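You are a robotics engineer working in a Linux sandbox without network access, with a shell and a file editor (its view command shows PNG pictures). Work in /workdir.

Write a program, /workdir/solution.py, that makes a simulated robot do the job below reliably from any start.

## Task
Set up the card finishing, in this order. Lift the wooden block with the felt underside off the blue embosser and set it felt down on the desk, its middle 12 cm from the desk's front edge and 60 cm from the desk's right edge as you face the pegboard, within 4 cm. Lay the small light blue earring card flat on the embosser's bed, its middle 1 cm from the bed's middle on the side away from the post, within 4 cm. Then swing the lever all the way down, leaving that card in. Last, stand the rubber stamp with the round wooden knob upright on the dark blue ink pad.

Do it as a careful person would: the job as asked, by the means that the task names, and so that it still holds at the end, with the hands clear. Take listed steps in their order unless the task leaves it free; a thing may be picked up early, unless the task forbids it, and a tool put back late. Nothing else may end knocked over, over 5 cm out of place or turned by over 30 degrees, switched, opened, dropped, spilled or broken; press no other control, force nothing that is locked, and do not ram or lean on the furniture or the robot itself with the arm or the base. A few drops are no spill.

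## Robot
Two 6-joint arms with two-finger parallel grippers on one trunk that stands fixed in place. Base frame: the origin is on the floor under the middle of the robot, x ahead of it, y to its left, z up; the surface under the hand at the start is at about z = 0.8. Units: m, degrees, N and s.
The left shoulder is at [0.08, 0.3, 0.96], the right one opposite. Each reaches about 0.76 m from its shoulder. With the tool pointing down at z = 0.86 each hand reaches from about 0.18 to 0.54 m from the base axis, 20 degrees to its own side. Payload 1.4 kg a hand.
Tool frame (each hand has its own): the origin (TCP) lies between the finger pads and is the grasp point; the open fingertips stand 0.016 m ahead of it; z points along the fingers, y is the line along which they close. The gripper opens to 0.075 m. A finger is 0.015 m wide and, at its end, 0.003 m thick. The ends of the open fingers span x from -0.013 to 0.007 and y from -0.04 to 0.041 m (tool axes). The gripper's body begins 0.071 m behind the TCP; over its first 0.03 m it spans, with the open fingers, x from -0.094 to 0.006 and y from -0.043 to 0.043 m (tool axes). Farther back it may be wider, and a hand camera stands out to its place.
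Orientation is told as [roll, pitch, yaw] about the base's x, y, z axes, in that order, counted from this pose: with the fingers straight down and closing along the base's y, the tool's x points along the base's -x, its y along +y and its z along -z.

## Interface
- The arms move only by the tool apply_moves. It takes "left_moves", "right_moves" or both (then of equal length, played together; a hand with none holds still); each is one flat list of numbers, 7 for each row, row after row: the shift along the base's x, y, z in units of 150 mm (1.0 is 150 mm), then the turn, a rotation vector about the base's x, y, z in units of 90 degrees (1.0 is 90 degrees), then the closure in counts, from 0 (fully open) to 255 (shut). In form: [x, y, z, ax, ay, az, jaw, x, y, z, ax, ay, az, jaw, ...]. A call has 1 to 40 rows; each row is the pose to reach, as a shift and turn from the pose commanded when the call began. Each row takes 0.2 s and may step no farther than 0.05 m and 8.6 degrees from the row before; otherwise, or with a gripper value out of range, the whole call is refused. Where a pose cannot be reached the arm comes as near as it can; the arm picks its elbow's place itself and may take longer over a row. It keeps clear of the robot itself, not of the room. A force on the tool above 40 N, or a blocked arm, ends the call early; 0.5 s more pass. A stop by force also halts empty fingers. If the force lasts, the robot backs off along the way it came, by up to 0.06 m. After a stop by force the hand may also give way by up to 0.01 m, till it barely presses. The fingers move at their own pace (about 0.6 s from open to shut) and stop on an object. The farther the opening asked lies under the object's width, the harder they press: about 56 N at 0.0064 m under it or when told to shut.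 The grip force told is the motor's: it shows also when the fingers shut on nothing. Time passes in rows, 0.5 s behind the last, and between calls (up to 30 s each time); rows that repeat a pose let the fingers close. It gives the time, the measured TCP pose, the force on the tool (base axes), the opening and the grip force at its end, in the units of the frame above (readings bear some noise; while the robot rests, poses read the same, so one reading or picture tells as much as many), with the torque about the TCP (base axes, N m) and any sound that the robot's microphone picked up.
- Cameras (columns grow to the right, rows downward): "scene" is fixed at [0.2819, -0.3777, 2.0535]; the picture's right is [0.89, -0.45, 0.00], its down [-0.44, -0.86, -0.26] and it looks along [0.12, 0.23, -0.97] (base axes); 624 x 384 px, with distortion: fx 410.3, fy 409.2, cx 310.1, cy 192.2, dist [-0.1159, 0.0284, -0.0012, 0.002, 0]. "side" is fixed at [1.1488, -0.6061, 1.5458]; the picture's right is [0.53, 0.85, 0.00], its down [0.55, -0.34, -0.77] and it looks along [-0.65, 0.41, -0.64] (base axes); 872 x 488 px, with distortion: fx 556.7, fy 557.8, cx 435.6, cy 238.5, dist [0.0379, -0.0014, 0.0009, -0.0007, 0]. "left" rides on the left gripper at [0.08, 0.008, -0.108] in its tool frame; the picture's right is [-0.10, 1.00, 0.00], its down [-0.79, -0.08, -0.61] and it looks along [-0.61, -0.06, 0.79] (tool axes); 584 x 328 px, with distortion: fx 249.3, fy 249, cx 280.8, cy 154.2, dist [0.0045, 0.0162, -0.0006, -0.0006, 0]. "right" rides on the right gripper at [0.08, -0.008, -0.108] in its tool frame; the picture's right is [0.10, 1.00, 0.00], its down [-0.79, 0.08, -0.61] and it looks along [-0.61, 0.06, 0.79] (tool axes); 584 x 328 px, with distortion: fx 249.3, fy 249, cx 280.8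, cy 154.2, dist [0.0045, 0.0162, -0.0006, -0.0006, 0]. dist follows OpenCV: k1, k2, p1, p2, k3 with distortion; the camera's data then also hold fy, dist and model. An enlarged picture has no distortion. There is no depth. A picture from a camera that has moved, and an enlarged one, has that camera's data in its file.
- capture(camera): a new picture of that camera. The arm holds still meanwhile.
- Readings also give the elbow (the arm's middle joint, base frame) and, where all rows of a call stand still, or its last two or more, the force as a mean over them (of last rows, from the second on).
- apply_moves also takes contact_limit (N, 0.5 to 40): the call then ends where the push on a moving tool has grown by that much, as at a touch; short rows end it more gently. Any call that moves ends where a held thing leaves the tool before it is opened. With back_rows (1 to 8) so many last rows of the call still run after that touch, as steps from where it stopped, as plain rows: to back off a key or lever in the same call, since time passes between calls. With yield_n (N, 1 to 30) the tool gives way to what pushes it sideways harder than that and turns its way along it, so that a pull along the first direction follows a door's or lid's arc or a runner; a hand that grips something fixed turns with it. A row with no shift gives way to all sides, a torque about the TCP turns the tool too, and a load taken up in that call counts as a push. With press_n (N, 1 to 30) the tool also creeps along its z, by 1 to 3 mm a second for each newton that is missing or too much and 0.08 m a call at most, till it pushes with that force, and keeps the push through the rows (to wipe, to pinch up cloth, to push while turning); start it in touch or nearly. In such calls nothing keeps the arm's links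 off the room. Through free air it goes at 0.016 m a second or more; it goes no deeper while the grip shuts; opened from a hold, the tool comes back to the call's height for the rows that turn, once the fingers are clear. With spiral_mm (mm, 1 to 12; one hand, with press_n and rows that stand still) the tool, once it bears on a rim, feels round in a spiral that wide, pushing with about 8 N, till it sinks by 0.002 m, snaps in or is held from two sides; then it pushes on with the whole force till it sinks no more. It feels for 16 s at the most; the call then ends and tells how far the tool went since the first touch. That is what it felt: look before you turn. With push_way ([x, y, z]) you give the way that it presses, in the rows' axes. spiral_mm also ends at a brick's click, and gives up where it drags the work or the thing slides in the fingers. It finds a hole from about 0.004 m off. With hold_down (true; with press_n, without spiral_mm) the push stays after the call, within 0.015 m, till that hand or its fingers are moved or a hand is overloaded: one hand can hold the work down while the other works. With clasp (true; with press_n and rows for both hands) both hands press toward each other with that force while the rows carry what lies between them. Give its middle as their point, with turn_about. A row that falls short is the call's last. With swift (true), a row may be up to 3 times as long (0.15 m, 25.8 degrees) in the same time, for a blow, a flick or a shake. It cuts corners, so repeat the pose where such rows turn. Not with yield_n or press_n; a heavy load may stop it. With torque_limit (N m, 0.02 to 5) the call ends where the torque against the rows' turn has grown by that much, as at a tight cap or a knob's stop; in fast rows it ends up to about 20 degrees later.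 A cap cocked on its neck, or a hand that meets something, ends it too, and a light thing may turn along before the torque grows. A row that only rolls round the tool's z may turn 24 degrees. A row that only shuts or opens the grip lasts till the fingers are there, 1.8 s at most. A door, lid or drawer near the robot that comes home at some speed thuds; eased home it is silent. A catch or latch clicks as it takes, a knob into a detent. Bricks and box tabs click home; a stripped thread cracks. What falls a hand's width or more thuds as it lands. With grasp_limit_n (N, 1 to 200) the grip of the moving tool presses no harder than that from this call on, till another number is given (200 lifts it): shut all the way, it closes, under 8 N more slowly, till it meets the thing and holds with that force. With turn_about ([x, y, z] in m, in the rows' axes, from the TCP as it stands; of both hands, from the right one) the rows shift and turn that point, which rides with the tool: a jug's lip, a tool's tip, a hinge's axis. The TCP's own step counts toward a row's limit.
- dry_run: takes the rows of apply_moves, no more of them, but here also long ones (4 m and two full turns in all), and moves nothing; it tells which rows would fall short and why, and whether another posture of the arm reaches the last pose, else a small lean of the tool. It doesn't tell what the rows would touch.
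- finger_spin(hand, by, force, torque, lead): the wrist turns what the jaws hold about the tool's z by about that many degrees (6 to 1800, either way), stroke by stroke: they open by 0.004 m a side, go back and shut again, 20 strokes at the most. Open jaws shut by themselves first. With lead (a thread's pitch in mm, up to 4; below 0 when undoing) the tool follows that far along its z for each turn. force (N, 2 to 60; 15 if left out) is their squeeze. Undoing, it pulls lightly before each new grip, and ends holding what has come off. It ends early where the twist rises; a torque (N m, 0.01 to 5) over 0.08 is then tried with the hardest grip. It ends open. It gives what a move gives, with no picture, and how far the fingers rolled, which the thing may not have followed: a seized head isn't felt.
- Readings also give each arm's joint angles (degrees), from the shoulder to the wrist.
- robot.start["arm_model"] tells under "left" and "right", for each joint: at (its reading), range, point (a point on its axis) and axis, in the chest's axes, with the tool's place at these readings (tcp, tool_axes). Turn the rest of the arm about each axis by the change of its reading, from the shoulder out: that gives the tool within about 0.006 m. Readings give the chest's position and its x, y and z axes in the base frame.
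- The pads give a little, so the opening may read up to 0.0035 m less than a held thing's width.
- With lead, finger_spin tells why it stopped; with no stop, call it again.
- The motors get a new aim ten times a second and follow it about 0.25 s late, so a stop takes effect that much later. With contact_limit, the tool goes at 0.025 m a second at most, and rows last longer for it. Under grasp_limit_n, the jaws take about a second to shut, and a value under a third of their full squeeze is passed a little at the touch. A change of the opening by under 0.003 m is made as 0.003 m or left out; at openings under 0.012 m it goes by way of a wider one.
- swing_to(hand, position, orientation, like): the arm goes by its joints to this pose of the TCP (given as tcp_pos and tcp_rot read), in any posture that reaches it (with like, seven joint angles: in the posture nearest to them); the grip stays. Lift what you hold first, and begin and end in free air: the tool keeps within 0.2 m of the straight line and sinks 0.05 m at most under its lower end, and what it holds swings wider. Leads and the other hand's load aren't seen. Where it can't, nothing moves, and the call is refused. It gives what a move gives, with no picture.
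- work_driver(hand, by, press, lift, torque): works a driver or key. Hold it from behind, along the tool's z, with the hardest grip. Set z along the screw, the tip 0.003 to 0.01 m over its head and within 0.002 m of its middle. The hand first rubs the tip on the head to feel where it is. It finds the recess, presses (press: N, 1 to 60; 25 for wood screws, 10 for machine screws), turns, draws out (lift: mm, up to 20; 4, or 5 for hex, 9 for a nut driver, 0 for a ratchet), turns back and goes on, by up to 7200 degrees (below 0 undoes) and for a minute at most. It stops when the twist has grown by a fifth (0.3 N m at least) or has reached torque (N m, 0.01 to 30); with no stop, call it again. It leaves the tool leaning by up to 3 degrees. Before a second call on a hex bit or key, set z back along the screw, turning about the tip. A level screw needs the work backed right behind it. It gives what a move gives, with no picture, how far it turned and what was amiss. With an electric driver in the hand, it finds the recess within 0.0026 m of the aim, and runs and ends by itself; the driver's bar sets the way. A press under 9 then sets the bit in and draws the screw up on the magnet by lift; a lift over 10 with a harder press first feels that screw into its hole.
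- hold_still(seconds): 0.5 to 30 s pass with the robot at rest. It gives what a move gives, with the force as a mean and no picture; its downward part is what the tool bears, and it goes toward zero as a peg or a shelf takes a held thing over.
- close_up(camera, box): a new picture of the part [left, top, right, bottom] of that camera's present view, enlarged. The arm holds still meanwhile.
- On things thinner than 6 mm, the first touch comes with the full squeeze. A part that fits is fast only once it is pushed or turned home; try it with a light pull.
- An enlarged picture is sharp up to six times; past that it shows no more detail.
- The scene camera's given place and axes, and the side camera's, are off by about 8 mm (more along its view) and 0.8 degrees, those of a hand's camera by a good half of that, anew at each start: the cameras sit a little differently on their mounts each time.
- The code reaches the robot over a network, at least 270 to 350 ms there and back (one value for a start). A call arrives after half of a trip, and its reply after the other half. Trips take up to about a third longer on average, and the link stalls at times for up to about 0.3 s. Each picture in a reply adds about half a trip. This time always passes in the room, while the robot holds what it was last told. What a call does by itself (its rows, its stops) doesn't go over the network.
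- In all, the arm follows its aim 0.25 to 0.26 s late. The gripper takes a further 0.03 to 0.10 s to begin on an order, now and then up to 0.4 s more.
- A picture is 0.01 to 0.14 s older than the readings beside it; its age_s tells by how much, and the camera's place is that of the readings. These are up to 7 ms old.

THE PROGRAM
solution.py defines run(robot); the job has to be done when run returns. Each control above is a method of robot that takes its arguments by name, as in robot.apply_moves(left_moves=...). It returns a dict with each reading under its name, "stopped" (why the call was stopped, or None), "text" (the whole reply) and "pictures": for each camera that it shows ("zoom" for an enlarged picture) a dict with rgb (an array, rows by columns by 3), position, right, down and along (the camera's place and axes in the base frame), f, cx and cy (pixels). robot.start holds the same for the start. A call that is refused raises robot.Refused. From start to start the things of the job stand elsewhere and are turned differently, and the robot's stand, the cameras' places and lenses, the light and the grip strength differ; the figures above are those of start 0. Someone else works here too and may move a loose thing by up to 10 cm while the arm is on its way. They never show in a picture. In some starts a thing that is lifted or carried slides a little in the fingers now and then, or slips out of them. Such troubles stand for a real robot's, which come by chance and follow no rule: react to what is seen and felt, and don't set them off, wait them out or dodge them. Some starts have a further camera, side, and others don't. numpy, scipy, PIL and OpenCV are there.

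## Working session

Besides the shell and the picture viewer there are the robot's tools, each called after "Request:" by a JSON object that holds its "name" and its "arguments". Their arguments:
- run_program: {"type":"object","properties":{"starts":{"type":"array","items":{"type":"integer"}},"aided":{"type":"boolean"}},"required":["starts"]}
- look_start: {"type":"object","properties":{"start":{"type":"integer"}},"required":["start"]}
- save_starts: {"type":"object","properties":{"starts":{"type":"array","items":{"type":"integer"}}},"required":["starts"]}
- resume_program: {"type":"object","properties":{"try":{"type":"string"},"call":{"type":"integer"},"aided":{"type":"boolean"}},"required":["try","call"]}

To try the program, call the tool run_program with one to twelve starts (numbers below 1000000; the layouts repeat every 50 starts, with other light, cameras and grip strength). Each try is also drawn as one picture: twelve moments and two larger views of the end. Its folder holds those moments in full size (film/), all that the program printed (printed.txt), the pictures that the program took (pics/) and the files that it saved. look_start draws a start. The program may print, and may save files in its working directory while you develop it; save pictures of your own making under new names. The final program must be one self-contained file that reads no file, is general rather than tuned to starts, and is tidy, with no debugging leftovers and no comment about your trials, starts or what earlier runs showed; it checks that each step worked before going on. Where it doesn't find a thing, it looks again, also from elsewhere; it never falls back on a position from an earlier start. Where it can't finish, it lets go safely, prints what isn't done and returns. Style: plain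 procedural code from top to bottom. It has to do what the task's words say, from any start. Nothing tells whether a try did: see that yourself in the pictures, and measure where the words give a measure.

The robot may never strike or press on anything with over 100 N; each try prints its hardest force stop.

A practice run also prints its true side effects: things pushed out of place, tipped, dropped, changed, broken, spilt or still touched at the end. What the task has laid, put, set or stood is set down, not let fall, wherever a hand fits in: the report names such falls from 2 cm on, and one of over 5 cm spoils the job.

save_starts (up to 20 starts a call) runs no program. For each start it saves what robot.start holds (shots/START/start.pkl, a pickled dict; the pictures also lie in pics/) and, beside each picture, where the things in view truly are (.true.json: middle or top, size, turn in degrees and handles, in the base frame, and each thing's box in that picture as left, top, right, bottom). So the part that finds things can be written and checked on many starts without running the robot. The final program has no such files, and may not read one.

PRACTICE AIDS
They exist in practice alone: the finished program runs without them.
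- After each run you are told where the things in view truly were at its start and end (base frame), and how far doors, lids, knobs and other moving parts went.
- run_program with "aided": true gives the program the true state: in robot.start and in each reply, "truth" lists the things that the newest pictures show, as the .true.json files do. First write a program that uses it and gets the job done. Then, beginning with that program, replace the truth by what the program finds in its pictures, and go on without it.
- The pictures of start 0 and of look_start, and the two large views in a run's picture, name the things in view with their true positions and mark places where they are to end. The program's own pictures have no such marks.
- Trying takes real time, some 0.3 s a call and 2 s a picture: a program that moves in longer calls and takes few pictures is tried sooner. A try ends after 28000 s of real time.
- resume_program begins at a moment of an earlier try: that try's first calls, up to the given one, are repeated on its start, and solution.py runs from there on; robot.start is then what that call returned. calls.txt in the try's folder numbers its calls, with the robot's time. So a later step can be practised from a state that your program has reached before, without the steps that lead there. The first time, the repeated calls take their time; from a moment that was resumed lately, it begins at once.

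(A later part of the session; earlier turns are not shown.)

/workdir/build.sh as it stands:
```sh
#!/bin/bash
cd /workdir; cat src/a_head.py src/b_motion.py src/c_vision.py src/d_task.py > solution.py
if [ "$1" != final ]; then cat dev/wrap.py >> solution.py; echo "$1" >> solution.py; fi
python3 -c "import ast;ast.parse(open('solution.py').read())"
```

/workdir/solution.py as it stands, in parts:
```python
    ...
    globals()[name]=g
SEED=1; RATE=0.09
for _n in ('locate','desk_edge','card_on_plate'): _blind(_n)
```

Request:
{"name": "run_program", "arguments": {"starts": [1001,1002,1003,1004,1005,1006,1007,1009], "aided": true}}

```text
start 1001: the program ran to its end; ended at 721 s after 297 calls; force stops 0; side effects: none; picture: runs/073_start1001/film.png
truly, at the start (base frame, m): felt wiping block middle [0.495, -0.045, 0.829], turned -90.0 degrees; desk front top [0.43, -0.05, 0.8], turned -90.0 degrees; earring card middle [0.378, -0.147, 0.8], turned 137.0 degrees; embosser bed top [0.51, 0.0, 0.812], turned -90.0 degrees; embosser lever middle [0.534, 0.0, 0.88], turned to -0.0 degrees (shut 0.0, open 45.0); rubber stamp middle [0.538, 0.29, 0.839], turned 129.0 degrees; ink pad middle [0.371, 0.124, 0.807], turned -175.0 degrees; blue jar lid middle [0.615, 0.315, 0.867], turned -90.0 degrees; blue bead jar middle [0.615, 0.315, 0.835], turned -90.0 degrees; red jar lid middle [0.615, 0.24, 0.867], turned -90.0 degrees; red bead jar middle [0.615, 0.24, 0.835], turned -90.0 degrees; white jar lid middle [0.615, 0.39, 0.867], turned -90.0 degrees; white bead jar middle [0.615, 0.39, 0.835], turned -90.0 degrees; bangle middle [0.62, 0.48, 0.803], turned -90.0 degrees; index card middle [0.615, -0.52, 0.801], turned -90.0 degrees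; card embosser middle [0.515, 0.0, 0.821], turned -90.0 degrees
truly, at the end (base frame, m): felt wiping block middle [0.404, -0.249, 0.817], turned -91.0 degrees; desk front top [0.43, -0.05, 0.8], turned -90.0 degrees; earring card middle [0.501, 0.001, 0.812], turned 154.0 degrees; embosser bed top [0.51, 0.0, 0.812], turned -90.0 degrees; embosser lever middle [0.534, 0.0, 0.88], turned to -0.0 degrees (shut 0.0, open 45.0); rubber stamp middle [0.37, 0.124, 0.854], turned -175.0 degrees; ink pad middle [0.371, 0.124, 0.807], turned -175.0 degrees
truly, parts that move: embosser lever turns from 0 (shut) to 45 (open) degrees: -0 at the start, -0 to 43.8 on the way, -0 at the end; wide shallow drawer slides from 0 (shut) to 360 (open) mm: 0 at the start, 0 to 0 on the way, 0 at the end; right top drawer slides from 0 (shut) to 360 (open) mm: 0 at the start, 0 to 0 on the way, 0 at the end; tare key slides from 0 (shut) to 2 (open) mm: -0 at the start, -0 to -0 on the way, -0 at the end; mirror light key slides from 0 (shut) to 2 (open) mm: -0 at the start, -0 to -0 on the way, -0 at the end; mirror head turns from 0 (shut) to 35 (open) degrees: 0 at the start, 0 to 0 on the way, 0 at the end; right middle drawer slides from 0 (shut) to 360 (open) mm: 0 at the start, 0 to 0 on the way, 0 at the end; counter zero key slides from 0 (shut) to 2 (open) mm: -0 at the start, -0 to -0 on the way, -0 at the end
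look_round: no sight of the embosser
get_card_ready: no sight of the embosser
lay_card: no sight of the embosser
swing_lever: no sight of the embosser
All done.

start 1002: the program ran to its end; ended at 575 s after 247 calls; force stops 0; side effects: none; picture: runs/073_start1002/film.png
truly, at the start (base frame, m): felt wiping block middle [0.495, 0.005, 0.829], turned -90.0 degrees; desk front top [0.43, 0.0, 0.8], turned -90.0 degrees; earring card middle [0.526, -0.074, 0.8], turned -78.0 degrees; embosser bed top [0.51, 0.05, 0.812], turned -90.0 degrees; embosser lever middle [0.534, 0.05, 0.88], turned to -0.0 degrees (shut 0.0, open 45.0); rubber stamp middle [0.54, 0.294, 0.839], turned 84.0 degrees; ink pad middle [0.372, 0.134, 0.807], turned -87.0 degrees; red jar lid middle [0.615, 0.29, 0.867], turned -90.0 degrees; red bead jar middle [0.615, 0.29, 0.835], turned -90.0 degrees; blue jar lid middle [0.615, 0.365, 0.867], turned -90.0 degrees; blue bead jar middle [0.615, 0.365, 0.835], turned -90.0 degrees; white jar lid middle [0.615, 0.44, 0.867], turned -90.0 degrees; white bead jar middle [0.615, 0.44, 0.835], turned -90.0 degrees; index card middle [0.615, -0.47, 0.801], turned -90.0 degrees; card embosser middle [0.515, 0.05, 0.821], turned -90.0 degrees; bangle middle [0.62, 0.53, 0.803], turned -90.0 degrees
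truly, at the end (base frame, m): felt wiping block middle [0.405, -0.202, 0.817], turned -91.0 degrees; desk front top [0.43, 0.0, 0.8], turned -90.0 degrees; earring card middle [0.498, 0.05, 0.812], turned -44.0 degrees; embosser bed top [0.51, 0.05, 0.812], turned -90.0 degrees; embosser lever middle [0.534, 0.05, 0.88], turned to -0.0 degrees (shut 0.0, open 45.0); rubber stamp middle [0.371, 0.133, 0.854], turned 94.0 degrees; ink pad middle [0.372, 0.134, 0.807], turned -87.0 degrees
truly, parts that move: embosser lever turns from 0 (shut) to 45 (open) degrees: -0 at the start, -0 to 43.6 on the way, -0 at the end; right top drawer slides from 0 (shut) to 360 (open) mm: 0 at the start, 0 to 0 on the way, 0 at the end; wide shallow drawer slides from 0 (shut) to 360 (open) mm: 0 at the start, 0 to 0 on the way, 0 at the end; counter plus key slides from 0 (shut) to 2 (open) mm: -0 at the start, -0 to -0 on the way, -0 at the end; mirror light key slides from 0 (shut) to 2 (open) mm: -0 at the start, -0 to -0 on the way, -0 at the end; mirror head turns from 0 (shut) to 35 (open) degrees: 0 at the start, 0 to 0 on the way, 0 at the end; tare key slides from 0 (shut) to 2 (open) mm: -0 at the start, -0 to -0 on the way, -0 at the end; counter zero key slides from 0 (shut) to 2 (open) mm: -0 at the start, -0 to -0 on the way, -0 at the end
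get_card_ready: no sight of the card
get_card_ready: no sight of the card
All done.

start 1003: the program ran to its end; ended at 655 s after 289 calls; force stops 0; side effects: none; picture: runs/073_start1003/film.png
truly, at the start (base frame, m): felt wiping block middle [0.495, -0.045, 0.829], turned -90.0 degrees; desk front top [0.43, -0.05, 0.8], turned -90.0 degrees; earring card middle [0.444, -0.157, 0.8], turned 168.0 degrees; embosser bed top [0.51, 0.0, 0.812], turned -90.0 degrees; embosser lever middle [0.534, 0.0, 0.88], turned to -0.0 degrees (shut 0.0, open 45.0); rubber stamp middle [0.49, 0.245, 0.839], turned -92.0 degrees; ink pad middle [0.411, 0.194, 0.807], turned 165.0 degrees; blue jar lid middle [0.615, 0.315, 0.867], turned -90.0 degrees; red jar lid middle [0.615, 0.24, 0.867], turned -90.0 degrees; blue bead jar middle [0.615, 0.315, 0.835], turned -90.0 degrees; red bead jar middle [0.615, 0.24, 0.835], turned -90.0 degrees; white jar lid middle [0.615, 0.39, 0.867], turned -90.0 degrees; white bead jar middle [0.615, 0.39, 0.835], turned -90.0 degrees; bangle middle [0.62, 0.48, 0.803], turned -90.0 degrees; index card middle [0.615, -0.52, 0.801], turned -90.0 degrees; card embosser middle [0.515, 0.0, 0.821], turned -90.0 degrees
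truly, at the end (base frame, m): felt wiping block middle [0.412, -0.255, 0.817], turned -90.0 degrees; desk front top [0.43, -0.05, 0.8], turned -90.0 degrees; earring card middle [0.501, -0.001, 0.812], turned -162.0 degrees; embosser bed top [0.51, 0.0, 0.812], turned -90.0 degrees; embosser lever middle [0.534, 0.0, 0.88], turned to -0.0 degrees (shut 0.0, open 45.0); rubber stamp middle [0.41, 0.191, 0.854], turned -17.0 degrees; ink pad middle [0.411, 0.194, 0.807], turned 165.0 degrees
truly, parts that move: embosser lever turns from 0 (shut) to 45 (open) degrees: -0 at the start, -0 to 43.9 on the way, -0 at the end; tare key slides from 0 (shut) to 2 (open) mm: -0 at the start, -0 to -0 on the way, -0 at the end; mirror light key slides from 0 (shut) to 2 (open) mm: -0 at the start, -0 to -0 on the way, -0 at the end; mirror head turns from 0 (shut) to 35 (open) degrees: 0 at the start, 0 to 0 on the way, 0 at the end; right top drawer slides from 0 (shut) to 360 (open) mm: 0 at the start, 0 to 0 on the way, 0 at the end; right middle drawer slides from 0 (shut) to 360 (open) mm: 0 at the start, 0 to 0 on the way, 0 at the end; counter plus key slides from 0 (shut) to 2 (open) mm: -0 at the start, -0 to -0 on the way, -0 at the end; counter zero key slides from 0 (shut) to 2 (open) mm: -0 at the start, -0 to -0 on the way, -0 at the end
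get_card_ready: no sight of the card
lay_card: no sight of the card
lay_card: no sight of the embosser
All done.

start 1004: the program ran to its end; ended at 523 s after 219 calls; force stops 0; side effects: none; picture: runs/073_start1004/film.png
truly, at the start (base frame, m): felt wiping block middle [0.495, -0.095, 0.829], turned -90.0 degrees; desk front top [0.43, -0.1, 0.8], turned -90.0 degrees; earring card middle [0.336, -0.148, 0.8], turned 51.0 degrees; embosser bed top [0.51, -0.05, 0.812], turned -90.0 degrees; embosser lever middle [0.534, -0.05, 0.88], turned to -0.0 degrees (shut 0.0, open 45.0); rubber stamp middle [0.513, 0.225, 0.839], turned 8.0 degrees; ink pad middle [0.322, -0.014, 0.807], turned -100.0 degrees; blue jar lid middle [0.615, 0.265, 0.867], turned -90.0 degrees; white jar lid middle [0.615, 0.34, 0.867], turned -90.0 degrees; blue bead jar middle [0.615, 0.265, 0.835], turned -90.0 degrees; white bead jar middle [0.615, 0.34, 0.835], turned -90.0 degrees; red jar lid middle [0.615, 0.19, 0.867], turned -90.0 degrees; red bead jar middle [0.615, 0.19, 0.835], turned -90.0 degrees; bangle middle [0.62, 0.43, 0.803], turned -90.0 degrees; card embosser middle [0.515, -0.05, 0.821], turned -90.0 degrees; wide shallow drawer middle [0.493, -0.089, 0.698], slid to 0.0 (shut 0.0, open 0.36)
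truly, at the end (base frame, m): felt wiping block middle [0.41, -0.298, 0.817], turned -91.0 degrees; desk front top [0.43, -0.1, 0.8], turned -90.0 degrees; earring card middle [0.5, -0.053, 0.812], turned 77.0 degrees; embosser bed top [0.51, -0.05, 0.812], turned -90.0 degrees; embosser lever middle [0.534, -0.05, 0.88], turned to -0.0 degrees (shut 0.0, open 45.0); rubber stamp middle [0.323, -0.013, 0.854], turned 81.0 degrees; ink pad middle [0.322, -0.014, 0.807], turned -100.0 degrees
truly, parts that move: embosser lever turns from 0 (shut) to 45 (open) degrees: -0 at the start, -0 to 43.6 on the way, -0 at the end; wide shallow drawer slides from 0 (shut) to 360 (open) mm: 0 at the start, 0 to 0 on the way, 0 at the end; right top drawer slides from 0 (shut) to 360 (open) mm: 0 at the start, 0 to 0 on the way, 0 at the end; tare key slides from 0 (shut) to 2 (open) mm: -0 at the start, -0 to -0 on the way, -0 at the end; mirror light key slides from 0 (shut) to 2 (open) mm: -0 at the start, -0 to -0 on the way, -0 at the end; mirror head turns from 0 (shut) to 35 (open) degrees: 0 at the start, 0 to 0 on the way, 0 at the end; right middle drawer slides from 0 (shut) to 360 (open) mm: 0 at the start, 0 to 0 on the way, 0 at the end; counter plus key slides from 0 (shut) to 2 (open) mm: -0 at the start, -0 to -0 on the way, -0 at the end
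move_block: no sight of the block
All done.

start 1005: the program ran to its end; ended at 486 s after 211 calls; force stops 0; side effects: none; picture: runs/073_start1005/film.png
truly, at the start (base frame, m): felt wiping block middle [0.495, -0.095, 0.829], turned -90.0 degrees; desk front top [0.43, -0.1, 0.8], turned -90.0 degrees; earring card middle [0.48, -0.18, 0.8], turned -35.0 degrees; embosser bed top [0.51, -0.05, 0.812], turned -90.0 degrees; embosser lever middle [0.534, -0.05, 0.88], turned to -0.0 degrees (shut 0.0, open 45.0); rubber stamp middle [0.43, 0.203, 0.839], turned -146.0 degrees; ink pad middle [0.333, 0.16, 0.807], turned -2.0 degrees; blue jar lid middle [0.615, 0.265, 0.867], turned -90.0 degrees; white jar lid middle [0.615, 0.34, 0.867], turned -90.0 degrees; blue bead jar middle [0.615, 0.265, 0.835], turned -90.0 degrees; white bead jar middle [0.615, 0.34, 0.835], turned -90.0 degrees; red jar lid middle [0.615, 0.19, 0.867], turned -90.0 degrees; red bead jar middle [0.615, 0.19, 0.835], turned -90.0 degrees; bangle middle [0.62, 0.43, 0.803], turned -90.0 degrees; card embosser middle [0.515, -0.05, 0.821], turned -90.0 degrees; wide shallow drawer middle [0.493, -0.089, 0.698], slid to 0.0 (shut 0.0, open 0.36)
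truly, at the end (base frame, m): felt wiping block middle [0.415, -0.309, 0.817], turned -92.0 degrees; desk front top [0.43, -0.1, 0.8], turned -90.0 degrees; earring card middle [0.507, -0.05, 0.812], turned -13.0 degrees; embosser bed top [0.51, -0.05, 0.812], turned -90.0 degrees; embosser lever middle [0.534, -0.05, 0.88], turned to -0.0 degrees (shut 0.0, open 45.0); rubber stamp middle [0.329, 0.158, 0.854], turned 178.0 degrees; ink pad middle [0.333, 0.16, 0.807], turned -2.0 degrees
truly, parts that move: embosser lever turns from 0 (shut) to 45 (open) degrees: -0 at the start, -0 to 43.7 on the way, -0 at the end; wide shallow drawer slides from 0 (shut) to 360 (open) mm: 0 at the start, 0 to 0 on the way, 0 at the end; tare key slides from 0 (shut) to 2 (open) mm: -0 at the start, -0 to -0 on the way, -0 at the end; right top drawer slides from 0 (shut) to 360 (open) mm: 0 at the start, 0 to 0 on the way, 0 at the end; mirror head turns from 0 (shut) to 35 (open) degrees: 0 at the start, 0 to 0 on the way, 0 at the end; right middle drawer slides from 0 (shut) to 360 (open) mm: 0 at the start, 0 to 0 on the way, 0 at the end; counter plus key slides from 0 (shut) to 2 (open) mm: -0 at the start, -0 to -0 on the way, -0 at the end; counter zero key slides from 0 (shut) to 2 (open) mm: -0 at the start, -0 to -0 on the way, -0 at the end
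get_card_ready: no sight of the card
All done.

start 1006: the program ran to its end; ended at 820 s after 361 calls; force stops 0; side effects: none; picture: runs/073_start1006/film.png
truly, at the start (base frame, m): felt wiping block middle [0.495, -0.045, 0.829], turned -90.0 degrees; desk front top [0.43, -0.05, 0.8], turned -90.0 degrees; earring card middle [0.396, -0.075, 0.8], turned -175.0 degrees; embosser bed top [0.51, 0.0, 0.812], turned -90.0 degrees; embosser lever middle [0.534, 0.0, 0.88], turned to -0.0 degrees (shut 0.0, open 45.0); rubber stamp middle [0.537, 0.234, 0.839], turned -124.0 degrees; ink pad middle [0.354, 0.095, 0.807], turned 6.0 degrees; blue jar lid middle [0.615, 0.315, 0.867], turned -90.0 degrees; blue bead jar middle [0.615, 0.315, 0.835], turned -90.0 degrees; red jar lid middle [0.615, 0.24, 0.867], turned -90.0 degrees; red bead jar middle [0.615, 0.24, 0.835], turned -90.0 degrees; white jar lid middle [0.615, 0.39, 0.867], turned -90.0 degrees; white bead jar middle [0.615, 0.39, 0.835], turned -90.0 degrees; bangle middle [0.62, 0.48, 0.803], turned -90.0 degrees; index card middle [0.615, -0.52, 0.801], turned -90.0 degrees; card embosser middle [0.515, 0.0, 0.821], turned -90.0 degrees
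truly, at the end (base frame, m): felt wiping block middle [0.403, -0.263, 0.817], turned -104.0 degrees; desk front top [0.43, -0.05, 0.8], turned -90.0 degrees; earring card middle [0.501, 0.002, 0.812], turned -146.0 degrees; embosser bed top [0.51, 0.0, 0.812], turned -90.0 degrees; embosser lever middle [0.534, 0.0, 0.88], turned to -0.0 degrees (shut 0.0, open 45.0); rubber stamp middle [0.353, 0.099, 0.854], turned -169.0 degrees; ink pad middle [0.354, 0.095, 0.807], turned 6.0 degrees
truly, parts that move: embosser lever turns from 0 (shut) to 45 (open) degrees: -0 at the start, -0 to 43.5 on the way, -0 at the end; wide shallow drawer slides from 0 (shut) to 360 (open) mm: 0 at the start, 0 to 0 on the way, 0 at the end; right top drawer slides from 0 (shut) to 360 (open) mm: 0 at the start, 0 to 0 on the way, 0 at the end; tare key slides from 0 (shut) to 2 (open) mm: -0 at the start, -0 to -0 on the way, -0 at the end; mirror light key slides from 0 (shut) to 2 (open) mm: -0 at the start, -0 to -0 on the way, -0 at the end; mirror head turns from 0 (shut) to 35 (open) degrees: 0 at the start, 0 to 0 on the way, 0 at the end; right middle drawer slides from 0 (shut) to 360 (open) mm: 0 at the start, 0 to 0 on the way, 0 at the end; counter plus key slides from 0 (shut) to 2 (open) mm: -0 at the start, -0 to -0 on the way, -0 at the end
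look_round: no sight of the front edge
look_round: no sight of the front edge
move_block: no sight of the block
move_block: stopped in row 10 (right hand): the held thing left the tool; the commanded pose is now the measured one
move_block: no sight of the embosser
stand_stamp: the stamp does not stand on the pad
stand_stamp: no sight of the stamp
stand_stamp: no sight of the pad
All done.

start 1007: the program ran to its end; ended at 821 s after 369 calls; force stops 0; side effects: none; picture: runs/073_start1007/film.png
truly, at the start (base frame, m): felt wiping block middle [0.495, -0.045, 0.829], turned -90.0 degrees; desk front top [0.43, -0.05, 0.8], turned -90.0 degrees; earring card middle [0.509, -0.127, 0.8], turned -19.0 degrees; embosser bed top [0.51, 0.0, 0.812], turned -90.0 degrees; embosser lever middle [0.534, 0.0, 0.88], turned to -0.0 degrees (shut 0.0, open 45.0); rubber stamp middle [0.499, 0.289, 0.839], turned 167.0 degrees; ink pad middle [0.369, 0.056, 0.807], turned -140.0 degrees; blue jar lid middle [0.615, 0.315, 0.867], turned -90.0 degrees; blue bead jar middle [0.615, 0.315, 0.835], turned -90.0 degrees; red jar lid middle [0.615, 0.24, 0.867], turned -90.0 degrees; red bead jar middle [0.615, 0.24, 0.835], turned -90.0 degrees; white jar lid middle [0.615, 0.39, 0.867], turned -90.0 degrees; white bead jar middle [0.615, 0.39, 0.835], turned -90.0 degrees; bangle middle [0.62, 0.48, 0.803], turned -90.0 degrees; index card middle [0.615, -0.52, 0.801], turned -90.0 degrees; card embosser middle [0.515, 0.0, 0.821], turned -90.0 degrees
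truly, at the end (base frame, m): felt wiping block middle [0.408, -0.253, 0.817], turned -91.0 degrees; desk front top [0.43, -0.05, 0.8], turned -90.0 degrees; earring card middle [0.503, 0.002, 0.812], turned 16.0 degrees; embosser bed top [0.51, 0.0, 0.812], turned -90.0 degrees; embosser lever middle [0.534, 0.0, 0.88], turned to -0.0 degrees (shut 0.0, open 45.0); rubber stamp middle [0.369, 0.055, 0.854], turned -139.0 degrees; ink pad middle [0.369, 0.056, 0.807], turned -140.0 degrees
truly, parts that move: embosser lever turns from 0 (shut) to 45 (open) degrees: -0 at the start, -0 to 43.8 on the way, -0 at the end; wide shallow drawer slides from 0 (shut) to 360 (open) mm: 0 at the start, 0 to 0 on the way, 0 at the end; tare key slides from 0 (shut) to 2 (open) mm: -0 at the start, -0 to -0 on the way, -0 at the end; mirror light key slides from 0 (shut) to 2 (open) mm: -0 at the start, -0 to -0 on the way, -0 at the end; mirror head turns from 0 (shut) to 35 (open) degrees: 0 at the start, 0 to 0 on the way, 0 at the end; right top drawer slides from 0 (shut) to 360 (open) mm: 0 at the start, 0 to 0 on the way, 0 at the end; right middle drawer slides from 0 (shut) to 360 (open) mm: 0 at the start, 0 to 0 on the way, 0 at the end; counter plus key slides from 0 (shut) to 2 (open) mm: -0 at the start, -0 to -0 on the way, -0 at the end
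look_round: no sight of the front edge
get_card_ready: no sight of the card
move_block: no sight of the block
lay_card: no sight of the embosser
stand_stamp: no sight of the stamp
stand_stamp: no sight of the stamp
All done.

start 1009: the program ran to its end; ended at 1062 s after 441 calls; force stops 0; side effects: none; picture: runs/073_start1009/film.png
truly, at the start (base frame, m): felt wiping block middle [0.495, -0.095, 0.829], turned -90.0 degrees; desk front top [0.43, -0.1, 0.8], turned -90.0 degrees; earring card middle [0.541, -0.202, 0.8], turned 173.0 degrees; embosser bed top [0.51, -0.05, 0.812], turned -90.0 degrees; embosser lever middle [0.534, -0.05, 0.88], turned to -0.0 degrees (shut 0.0, open 45.0); rubber stamp middle [0.46, 0.168, 0.839], turned 133.0 degrees; ink pad middle [0.341, 0.008, 0.807], turned 97.0 degrees; blue jar lid middle [0.615, 0.265, 0.867], turned -90.0 degrees; white jar lid middle [0.615, 0.34, 0.867], turned -90.0 degrees; blue bead jar middle [0.615, 0.265, 0.835], turned -90.0 degrees; white bead jar middle [0.615, 0.34, 0.835], turned -90.0 degrees; red jar lid middle [0.615, 0.19, 0.867], turned -90.0 degrees; red bead jar middle [0.615, 0.19, 0.835], turned -90.0 degrees; bangle middle [0.62, 0.43, 0.803], turned -90.0 degrees; card embosser middle [0.515, -0.05, 0.821], turned -90.0 degrees; wide shallow drawer middle [0.493, -0.089, 0.698], slid to 0.0 (shut 0.0, open 0.36)
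truly, at the end (base frame, m): felt wiping block middle [0.409, -0.295, 0.817], turned -91.0 degrees; desk front top [0.43, -0.1, 0.8], turned -90.0 degrees; earring card middle [0.499, -0.048, 0.812], turned -153.0 degrees; embosser bed top [0.51, -0.05, 0.812], turned -90.0 degrees; embosser lever middle [0.534, -0.05, 0.88], turned to -0.0 degrees (shut 0.0, open 45.0); rubber stamp middle [0.34, 0.01, 0.854], turned 91.0 degrees; ink pad middle [0.341, 0.008, 0.807], turned 97.0 degrees
truly, parts that move: embosser lever turns from 0 (shut) to 45 (open) degrees: -0 at the start, -0 to 43.8 on the way, -0 at the end; wide shallow drawer slides from 0 (shut) to 360 (open) mm: 0 at the start, 0 to 0 on the way, 0 at the end; tare key slides from 0 (shut) to 2 (open) mm: -0 at the start, -0 to -0 on the way, -0 at the end; counter plus key slides from 0 (shut) to 2 (open) mm: -0 at the start, -0 to -0 on the way, -0 at the end; mirror light key slides from 0 (shut) to 2 (open) mm: -0 at the start, -0 to -0 on the way, -0 at the end; mirror head turns from 0 (shut) to 35 (open) degrees: 0 at the start, 0 to 0 on the way, 0 at the end; right top drawer slides from 0 (shut) to 360 (open) mm: 0 at the start, 0 to 0 on the way, 0 at the end; counter zero key slides from 0 (shut) to 2 (open) mm: -0 at the start, -0 to -0 on the way, -0 at the end
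get_card_ready: no way to get the hand there
lay_card: no sight of the card
lay_card: no sight of the card
lay_card: no sight of the embosser
lay_card: no sight of the embosser
lay_card: the block is not at its place
lay_card: no sight of the card
stand_stamp: no sight of the stamp
lay_card: no sight of the embosser
All done.
```

```bash
cd /workdir && python3 dev/acc.py 073; sed -n 1,62p runs/073_start1009/log.txt | cut -c1-170; grep -n "swing_lever" -B1 -A12 runs/073_start1001/log.txt | cut -c1-170 | head -50
```

```text
073_start1001 block [-6 1]    goal est [-5 4]    seen off [-5 9]    | card [1 1]     emb [0 0]    lev 43.8 | stamp [1 -0]    dyaw 0 z 854 t 718
073_start1002 block [-5 -2]   goal est [-6 -2]   seen off [-3 -3]   | card [-2 0]    emb [0 0]    lev 43.6 | stamp [1 -1]    dyaw 1 z 854 t 573
073_start1003 block [2 -5]    goal est [2 -9]    seen off [3 4]     | card [1 -1]    emb [0 0]    lev 43.9 | stamp [0 3]     dyaw -2 z 854 t 652
073_start1004 block [0 2]     goal est [-0 1]    seen off [9 7]     | card [-0 -3]   emb [0 0]    lev 43.6 | stamp [-1 1]    dyaw 1 z 854 t 521
073_start1005 block [5 -9]    goal est [3 -11]   seen off [12 4]    | card [7 0]     emb [0 0]    lev 43.7 | stamp [-4 -2]   dyaw 0 z 854 t 484
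073_start1006 block [-7 -13]  goal est [-4 -12]  seen off [1 -4]    | card [1 2]     emb [0 0]    lev 43.5 | stamp [-1 4]    dyaw 5 z 854 t 819
073_start1007 block [-2 -3]   goal est [1 -3]    seen off [-3 -4]   | card [3 2]     emb [0 0]    lev 43.8 | stamp [1 1]     dyaw 1 z 854 t 818
073_start1009 block [-1 5]    goal est [4 9]     seen off [-2 -4]   | card [-1 2]    emb [0 0]    lev 43.8 | stamp [2 1]     dyaw -6 z 854 t 1060
== look_round #0 t=0
 #3 travel left [112 595 1000] err [1 2 -2] q [-80   7   0  92  71  90   0]
 #6 travel right [112 -596 1000] err [1 1 -4] q [-80   7   0  93  71  90   0]
 #7 edge scene front [279 131 800] true [290 -900 800]
 #7 edge scene RIGHT [486 -906 800] true [290 -900 800]
 #10 travel right [427 -154 948] err [-2 -4 3] q [ 21  23   0  83  61  83 -27]
 #11 grip 0.075 -> 0.075 0.2 
 #12 right sees embosser [514 -52 794] y1 tilt -3 3 a0.91 v0.99 err [-1 -2 -6] yaw 1
 #14 travel right [380 -352 860] err [-0 2 -2] q [-17  19   0 110  50  90  73]
@@ BLIND 15 18 look_round
 #17 travel right [415 -352 860] err [-1 -0 3] q [-15  25   0 101  53  90  74]
 first right [495 -894 800]
 #20 travel right [371 -846 860] err [2 3 4] q [-55  57   0  56  32  92 -86]
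 #21 edge right RIGHT [398 -885 800] true [290 -900 800]
 #21 goal [414 -291 800]
== get_card_ready #21 t=55
 #25 travel right [112 -596 1000] err [1 -2 -2] q [-80   7   0  92  71  90  -1]
@@ BLIND 26 26 get_card_ready
 #28 travel right [292 -120 1020] err [-1 -1 0] q [34 11  0 83 83 91 34]
 #29 right sees embosser [519 -57 797] y2 tilt -4 3 a0.86 v0.98 err [4 -7 -3] yaw 2
 #31 travel right [112 -596 1000] err [2 2 0] q [-80   6   0  93  71  90   0]
 #33 travel right [292 -120 1020] err [-0 -2 0] q [34 10  0 83 83 91 34]
 #34 right sees card [456 -111 800] y-87 tilt -1 -0 a0.78 v0.58 err [-85 91 0] yaw 10
 #36 travel right [112 -596 1000] err [0 2 3] q [-80   6   0  92  71  90   0]
== slide_card_near_edge #36 t=103
 #37 grip 0.000 -> 0.0 41.3 
!! #37 get_card_ready: no way to get the hand there
== let_go #37 t=105
 #39 grip 0.075 -> 0.075 0.2 
== get_card_ready #40 t=108
== slide_card_near_edge #41 t=108
 #42 grip 0.000 -> 0.0 41.2 
 #44 travel right [532 -204 876] err [-1 -2 5] q [11 55  0 45 72 91 11]
 #45 right sees card [543 -205 797] y84 tilt -2 4 a1.00 v1.00 err [2 -3 -3] yaw 1
 #46 move [546 -199 821] err [-0 1 2] 0 * 
 #53 drag [546 -199 797] [-112 -224 0] card[449 -413 800] y171 t0
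 #55 travel right [433 -430 873] err [-0 2 1] q [-22  39   0  77  64  90  23]
@@ BLIND 56 59 slide_card_near_edge
 #60 right sees card [448 -408 799] y82 tilt 0 4 a0.97 v0.97 err [-1 5 -1] yaw 1
 #61 move [453 -404 823] err [-2 -0 -2] 0 * 
 #67 drag [451 -403 799] [-101 -192 0] card[358 -587 800] y166 t0
 #68 travel right [349 -601 875] err [0 3 0] q [-46  46   0  64  70  90  -1]
 #69 right sees card [361 -576 803] y77 tilt 1 4 a1.00 v0.98 err [3 11 3] yaw 1
== move_block #69 t=168
 #72 travel right [112 -596 1000] err [1 -1 -1] q [-80   7   0  92  72  90   0]
 #74 grip 0.065 -> 0.0651 0.0 block[495 -95 829] y-90 t0
 #77 travel right [497 -161 896] err [0 -4 3] q [  6  39   0  74  62  46 -84]
 #78 right sees block [495 -95 807] y-88 tilt -2 4 a0.95 v1.00 err [-0 -0 -5] yaw 2
 #79 move [496 -134 868] err [-1 1 -3] 1  
 #80 right sees block [496 -94 805] y-89 tilt -2 3 a0.86 v1.00 err [1 1 -7] yaw 1
 #81 move [496 -99 832] err [-1 -1 -1] 0 * 
 #82 grip 0.000 -> 0.0395 28.6 block[492 -95 830] y-90 t3
 #83 move [494 -100 861] err [-0 -1 -2] 0 * block[491 -95 859] y-90 t4
 #84 move [412 -296 861] err [-1 2 -0] 1  block[412 -294 855] y-90 t5
 #85 move [412 -296 849] err [-3 0 -2] 1 * block[410 -296 841] y-90 t5
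 #86 move [412 -296 815] err [-1 3 8] 1  block[410 -295 819] y-91 t4
 #88 grip 0.065 -> 0.0653 0.1 block[409 -295 817] y-91 t0
 #93 travel right [112 -596 1000] err [3 1 -2] q [-80   7   0  92  71  90   0]
@@ BLIND 94 97 move_block
 #96 travel right [292 -120 1020] err [1 -2 1] q [34 11  0 83 84 91 34]
 #99 travel right [112 -596 1000] err [1 2 1] q [-80   6   0  92  71  90   0]
 #101 travel left [288 200 1020] err [1 -1 -2] q [21  2  0 93 82 91 21]
153- #223 card on plate ('[5 2 0]', 70) card[501 1 812] y154 t0 embosser[515 0 821] y-90 t0
154:== swing_lever #223 t=528
155- #225 travel right [112 -595 1000] err [2 -1 -1] q [-80   7   0  92  71  90   0]
156- #226 scene sees block NONE
157- #226 scene sees card NONE
158- #227 grip 0.008 -> 0.008 0.0 
159- #229 travel right [498 8 991] err [1 -3 4] q [ 26  49   0  37  80  77 110]
160:@@ BLIND 230 236 swing_lever
161:!! #233 swing_lever: no sight of the embosser
162-== let_go #233 t=553
163- #235 grip 0.075 -> 0.075 0.0 
164:== swing_lever #236 t=556
165- #238 travel right [112 -595 1000] err [2 -0 -2] q [-80   7   0  92  71  90   0]
166- #239 scene sees block NONE
167- #239 scene sees card NONE
168- #240 grip 0.008 -> 0.008 0.0 
169- #242 travel right [498 7 991] err [1 -3 3] q [ 26  48   0  38  80  77 110]
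170- #243 right sees embosser [509 10 804] y2 tilt -1 -6 a0.80 v0.66 err [-6 10 4] yaw 2
171- #244 move [499 5 975] err [0 -0 1] 0 * 
172- #245 right sees embosser [511 10 805] y3 tilt -2 -6 a0.80 v0.62 err [-4 10 5] yaw 3
173- #249 move [501 4 968] err [-0 -1 -7] 1 * 
174- #250 right sees embosser [510 9 806] y3 tilt -0 -6 a0.83 v0.63 err [-5 9 6] yaw 3
175- #251 move [500 4 952] err [0 1 0] 0  
176-   push [498 7 934] ang 1.6 slid -0.0 | #252 true -0.0 [566 0] F [-10  -4   1] dq [2 2 3] g 8.2 3
```

```bash
cd /workdir && cat dev/one.py; python3 dev/one.py 073_start1009 34; grep -n "!!" -B8 runs/072_start1070/log.txt | head -14 | cut -c1-150;  grep -n "!!" -B6 runs/072_start1033/log.txt | head -10 | cut -c1-150
```

```text
# one logged picture with the fits made now
exec(open('/workdir/dev/rp.py').read())
L=load(sys.argv[1]); i=int(sys.argv[2]); p,T=pic(L,i); name,r,near=L[i][1]['found'][int(sys.argv[3]) if len(sys.argv)>3 else 0]
print(name,'near',mm(near),'true',mm(true_pose(T,name)[0]),true_pose(T,name)[1],'mount',mount)
_fit=fit; C=[]
def fit(*a,**k):
    r=_fit(*a,**k); C.append(r); print('  from',mm(a[2]),a[3],'->',r and (mm(r['at']),round(r['yaw']),r['tilt'].round(),round(r['agree'],2),round(r['visible'],2))); return r
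_s=search
def search(*a):
    r=_s(*a); print('  search %.2f'%r[0],mm(r[1]),r[2]); return r
q=unhidden(p,name); locate(q,name,near,.12); q['x']=q[SHAPES[name][0][0]]*.7+.3*q['free']
cv2.imwrite('dev/m1.png',np.hstack([show(p,[(name,r) for r in C]),show(q,key='x')]))
card near [452 -120 800] true [541 -202 800] 263.0 mount {'right': array([-0.006, -0.002,  0.008]), 'left': array([0.003, 0.002, 0.003])}
  search 0.27 [456 -112 800] -82.5
  search 0.25 [464 -118 800] 7.5
  from [456 -112 800] -82.5 -> ('[456 -111 800]', -87, array([-1., -0.]), np.float64(0.78), np.float64(0.58))
  from [456 -112 800] 7.5 -> ('[464 -119 800]', 3, array([-0., -0.]), np.float64(0.65), np.float64(0.58))
  from [464 -118 800] 7.5 -> ('[464 -119 800]', 3, array([-0., -0.]), np.float64(0.65), np.float64(0.58))
24- #41 drag [514 -167 797] [-119 -233 0] card[465 -148 800] y176 t0
25- #43 travel right [393 -407 873] err [-0 2 1] q [-20  29   0  93  58  90  24]
26- #44 right sees card NONE
27- #45 right sees card NONE
28- #46 right sees card NONE
29- #47 right sees card NONE
30- #48 right sees card NONE
31- #49 right sees card NONE
32:!! #49 get_card_ready: no sight of the card
--
187- #245 scene sees card NONE
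188-== stand_stamp #245 t=564
189- #246 scene sees block NONE
190- #246 scene sees pad NONE
24- #42 right sees card NONE
25- #43 right sees card NONE
26- #44 right sees card NONE
27- #45 right sees card NONE
28- #46 right sees card NONE
29- #47 right sees card NONE
30:!! #47 get_card_ready: no sight of the card
--
177- #248 scene sees card NONE
178-== stand_stamp #248 t=564
```

View /workdir/dev/m1.png

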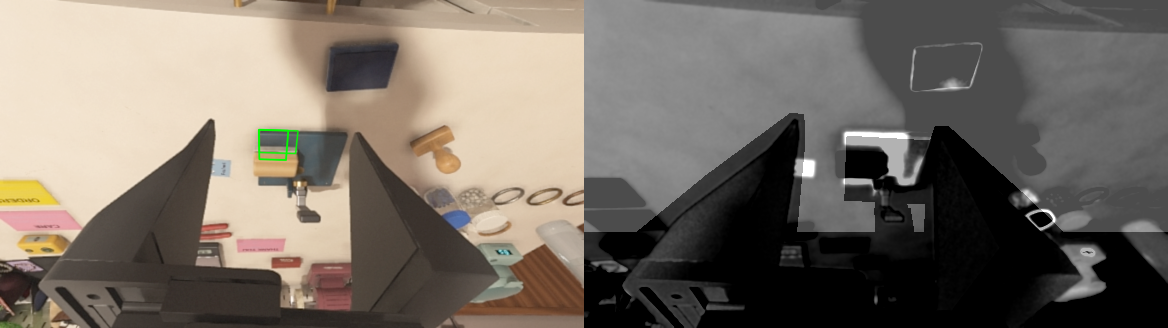

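```bash
cd /workdir && sed -i 's/^SEED=1; RATE=0.09/SEED=2; RATE=0.27/' dev/fuzz.txt && ./build.sh "$(cat dev/fuzz.txt)"; tail -2 solution.py
```

```text
SEED=2; RATE=0.27
for _n in ('locate','desk_edge','card_on_plate'): _blind(_n)
```

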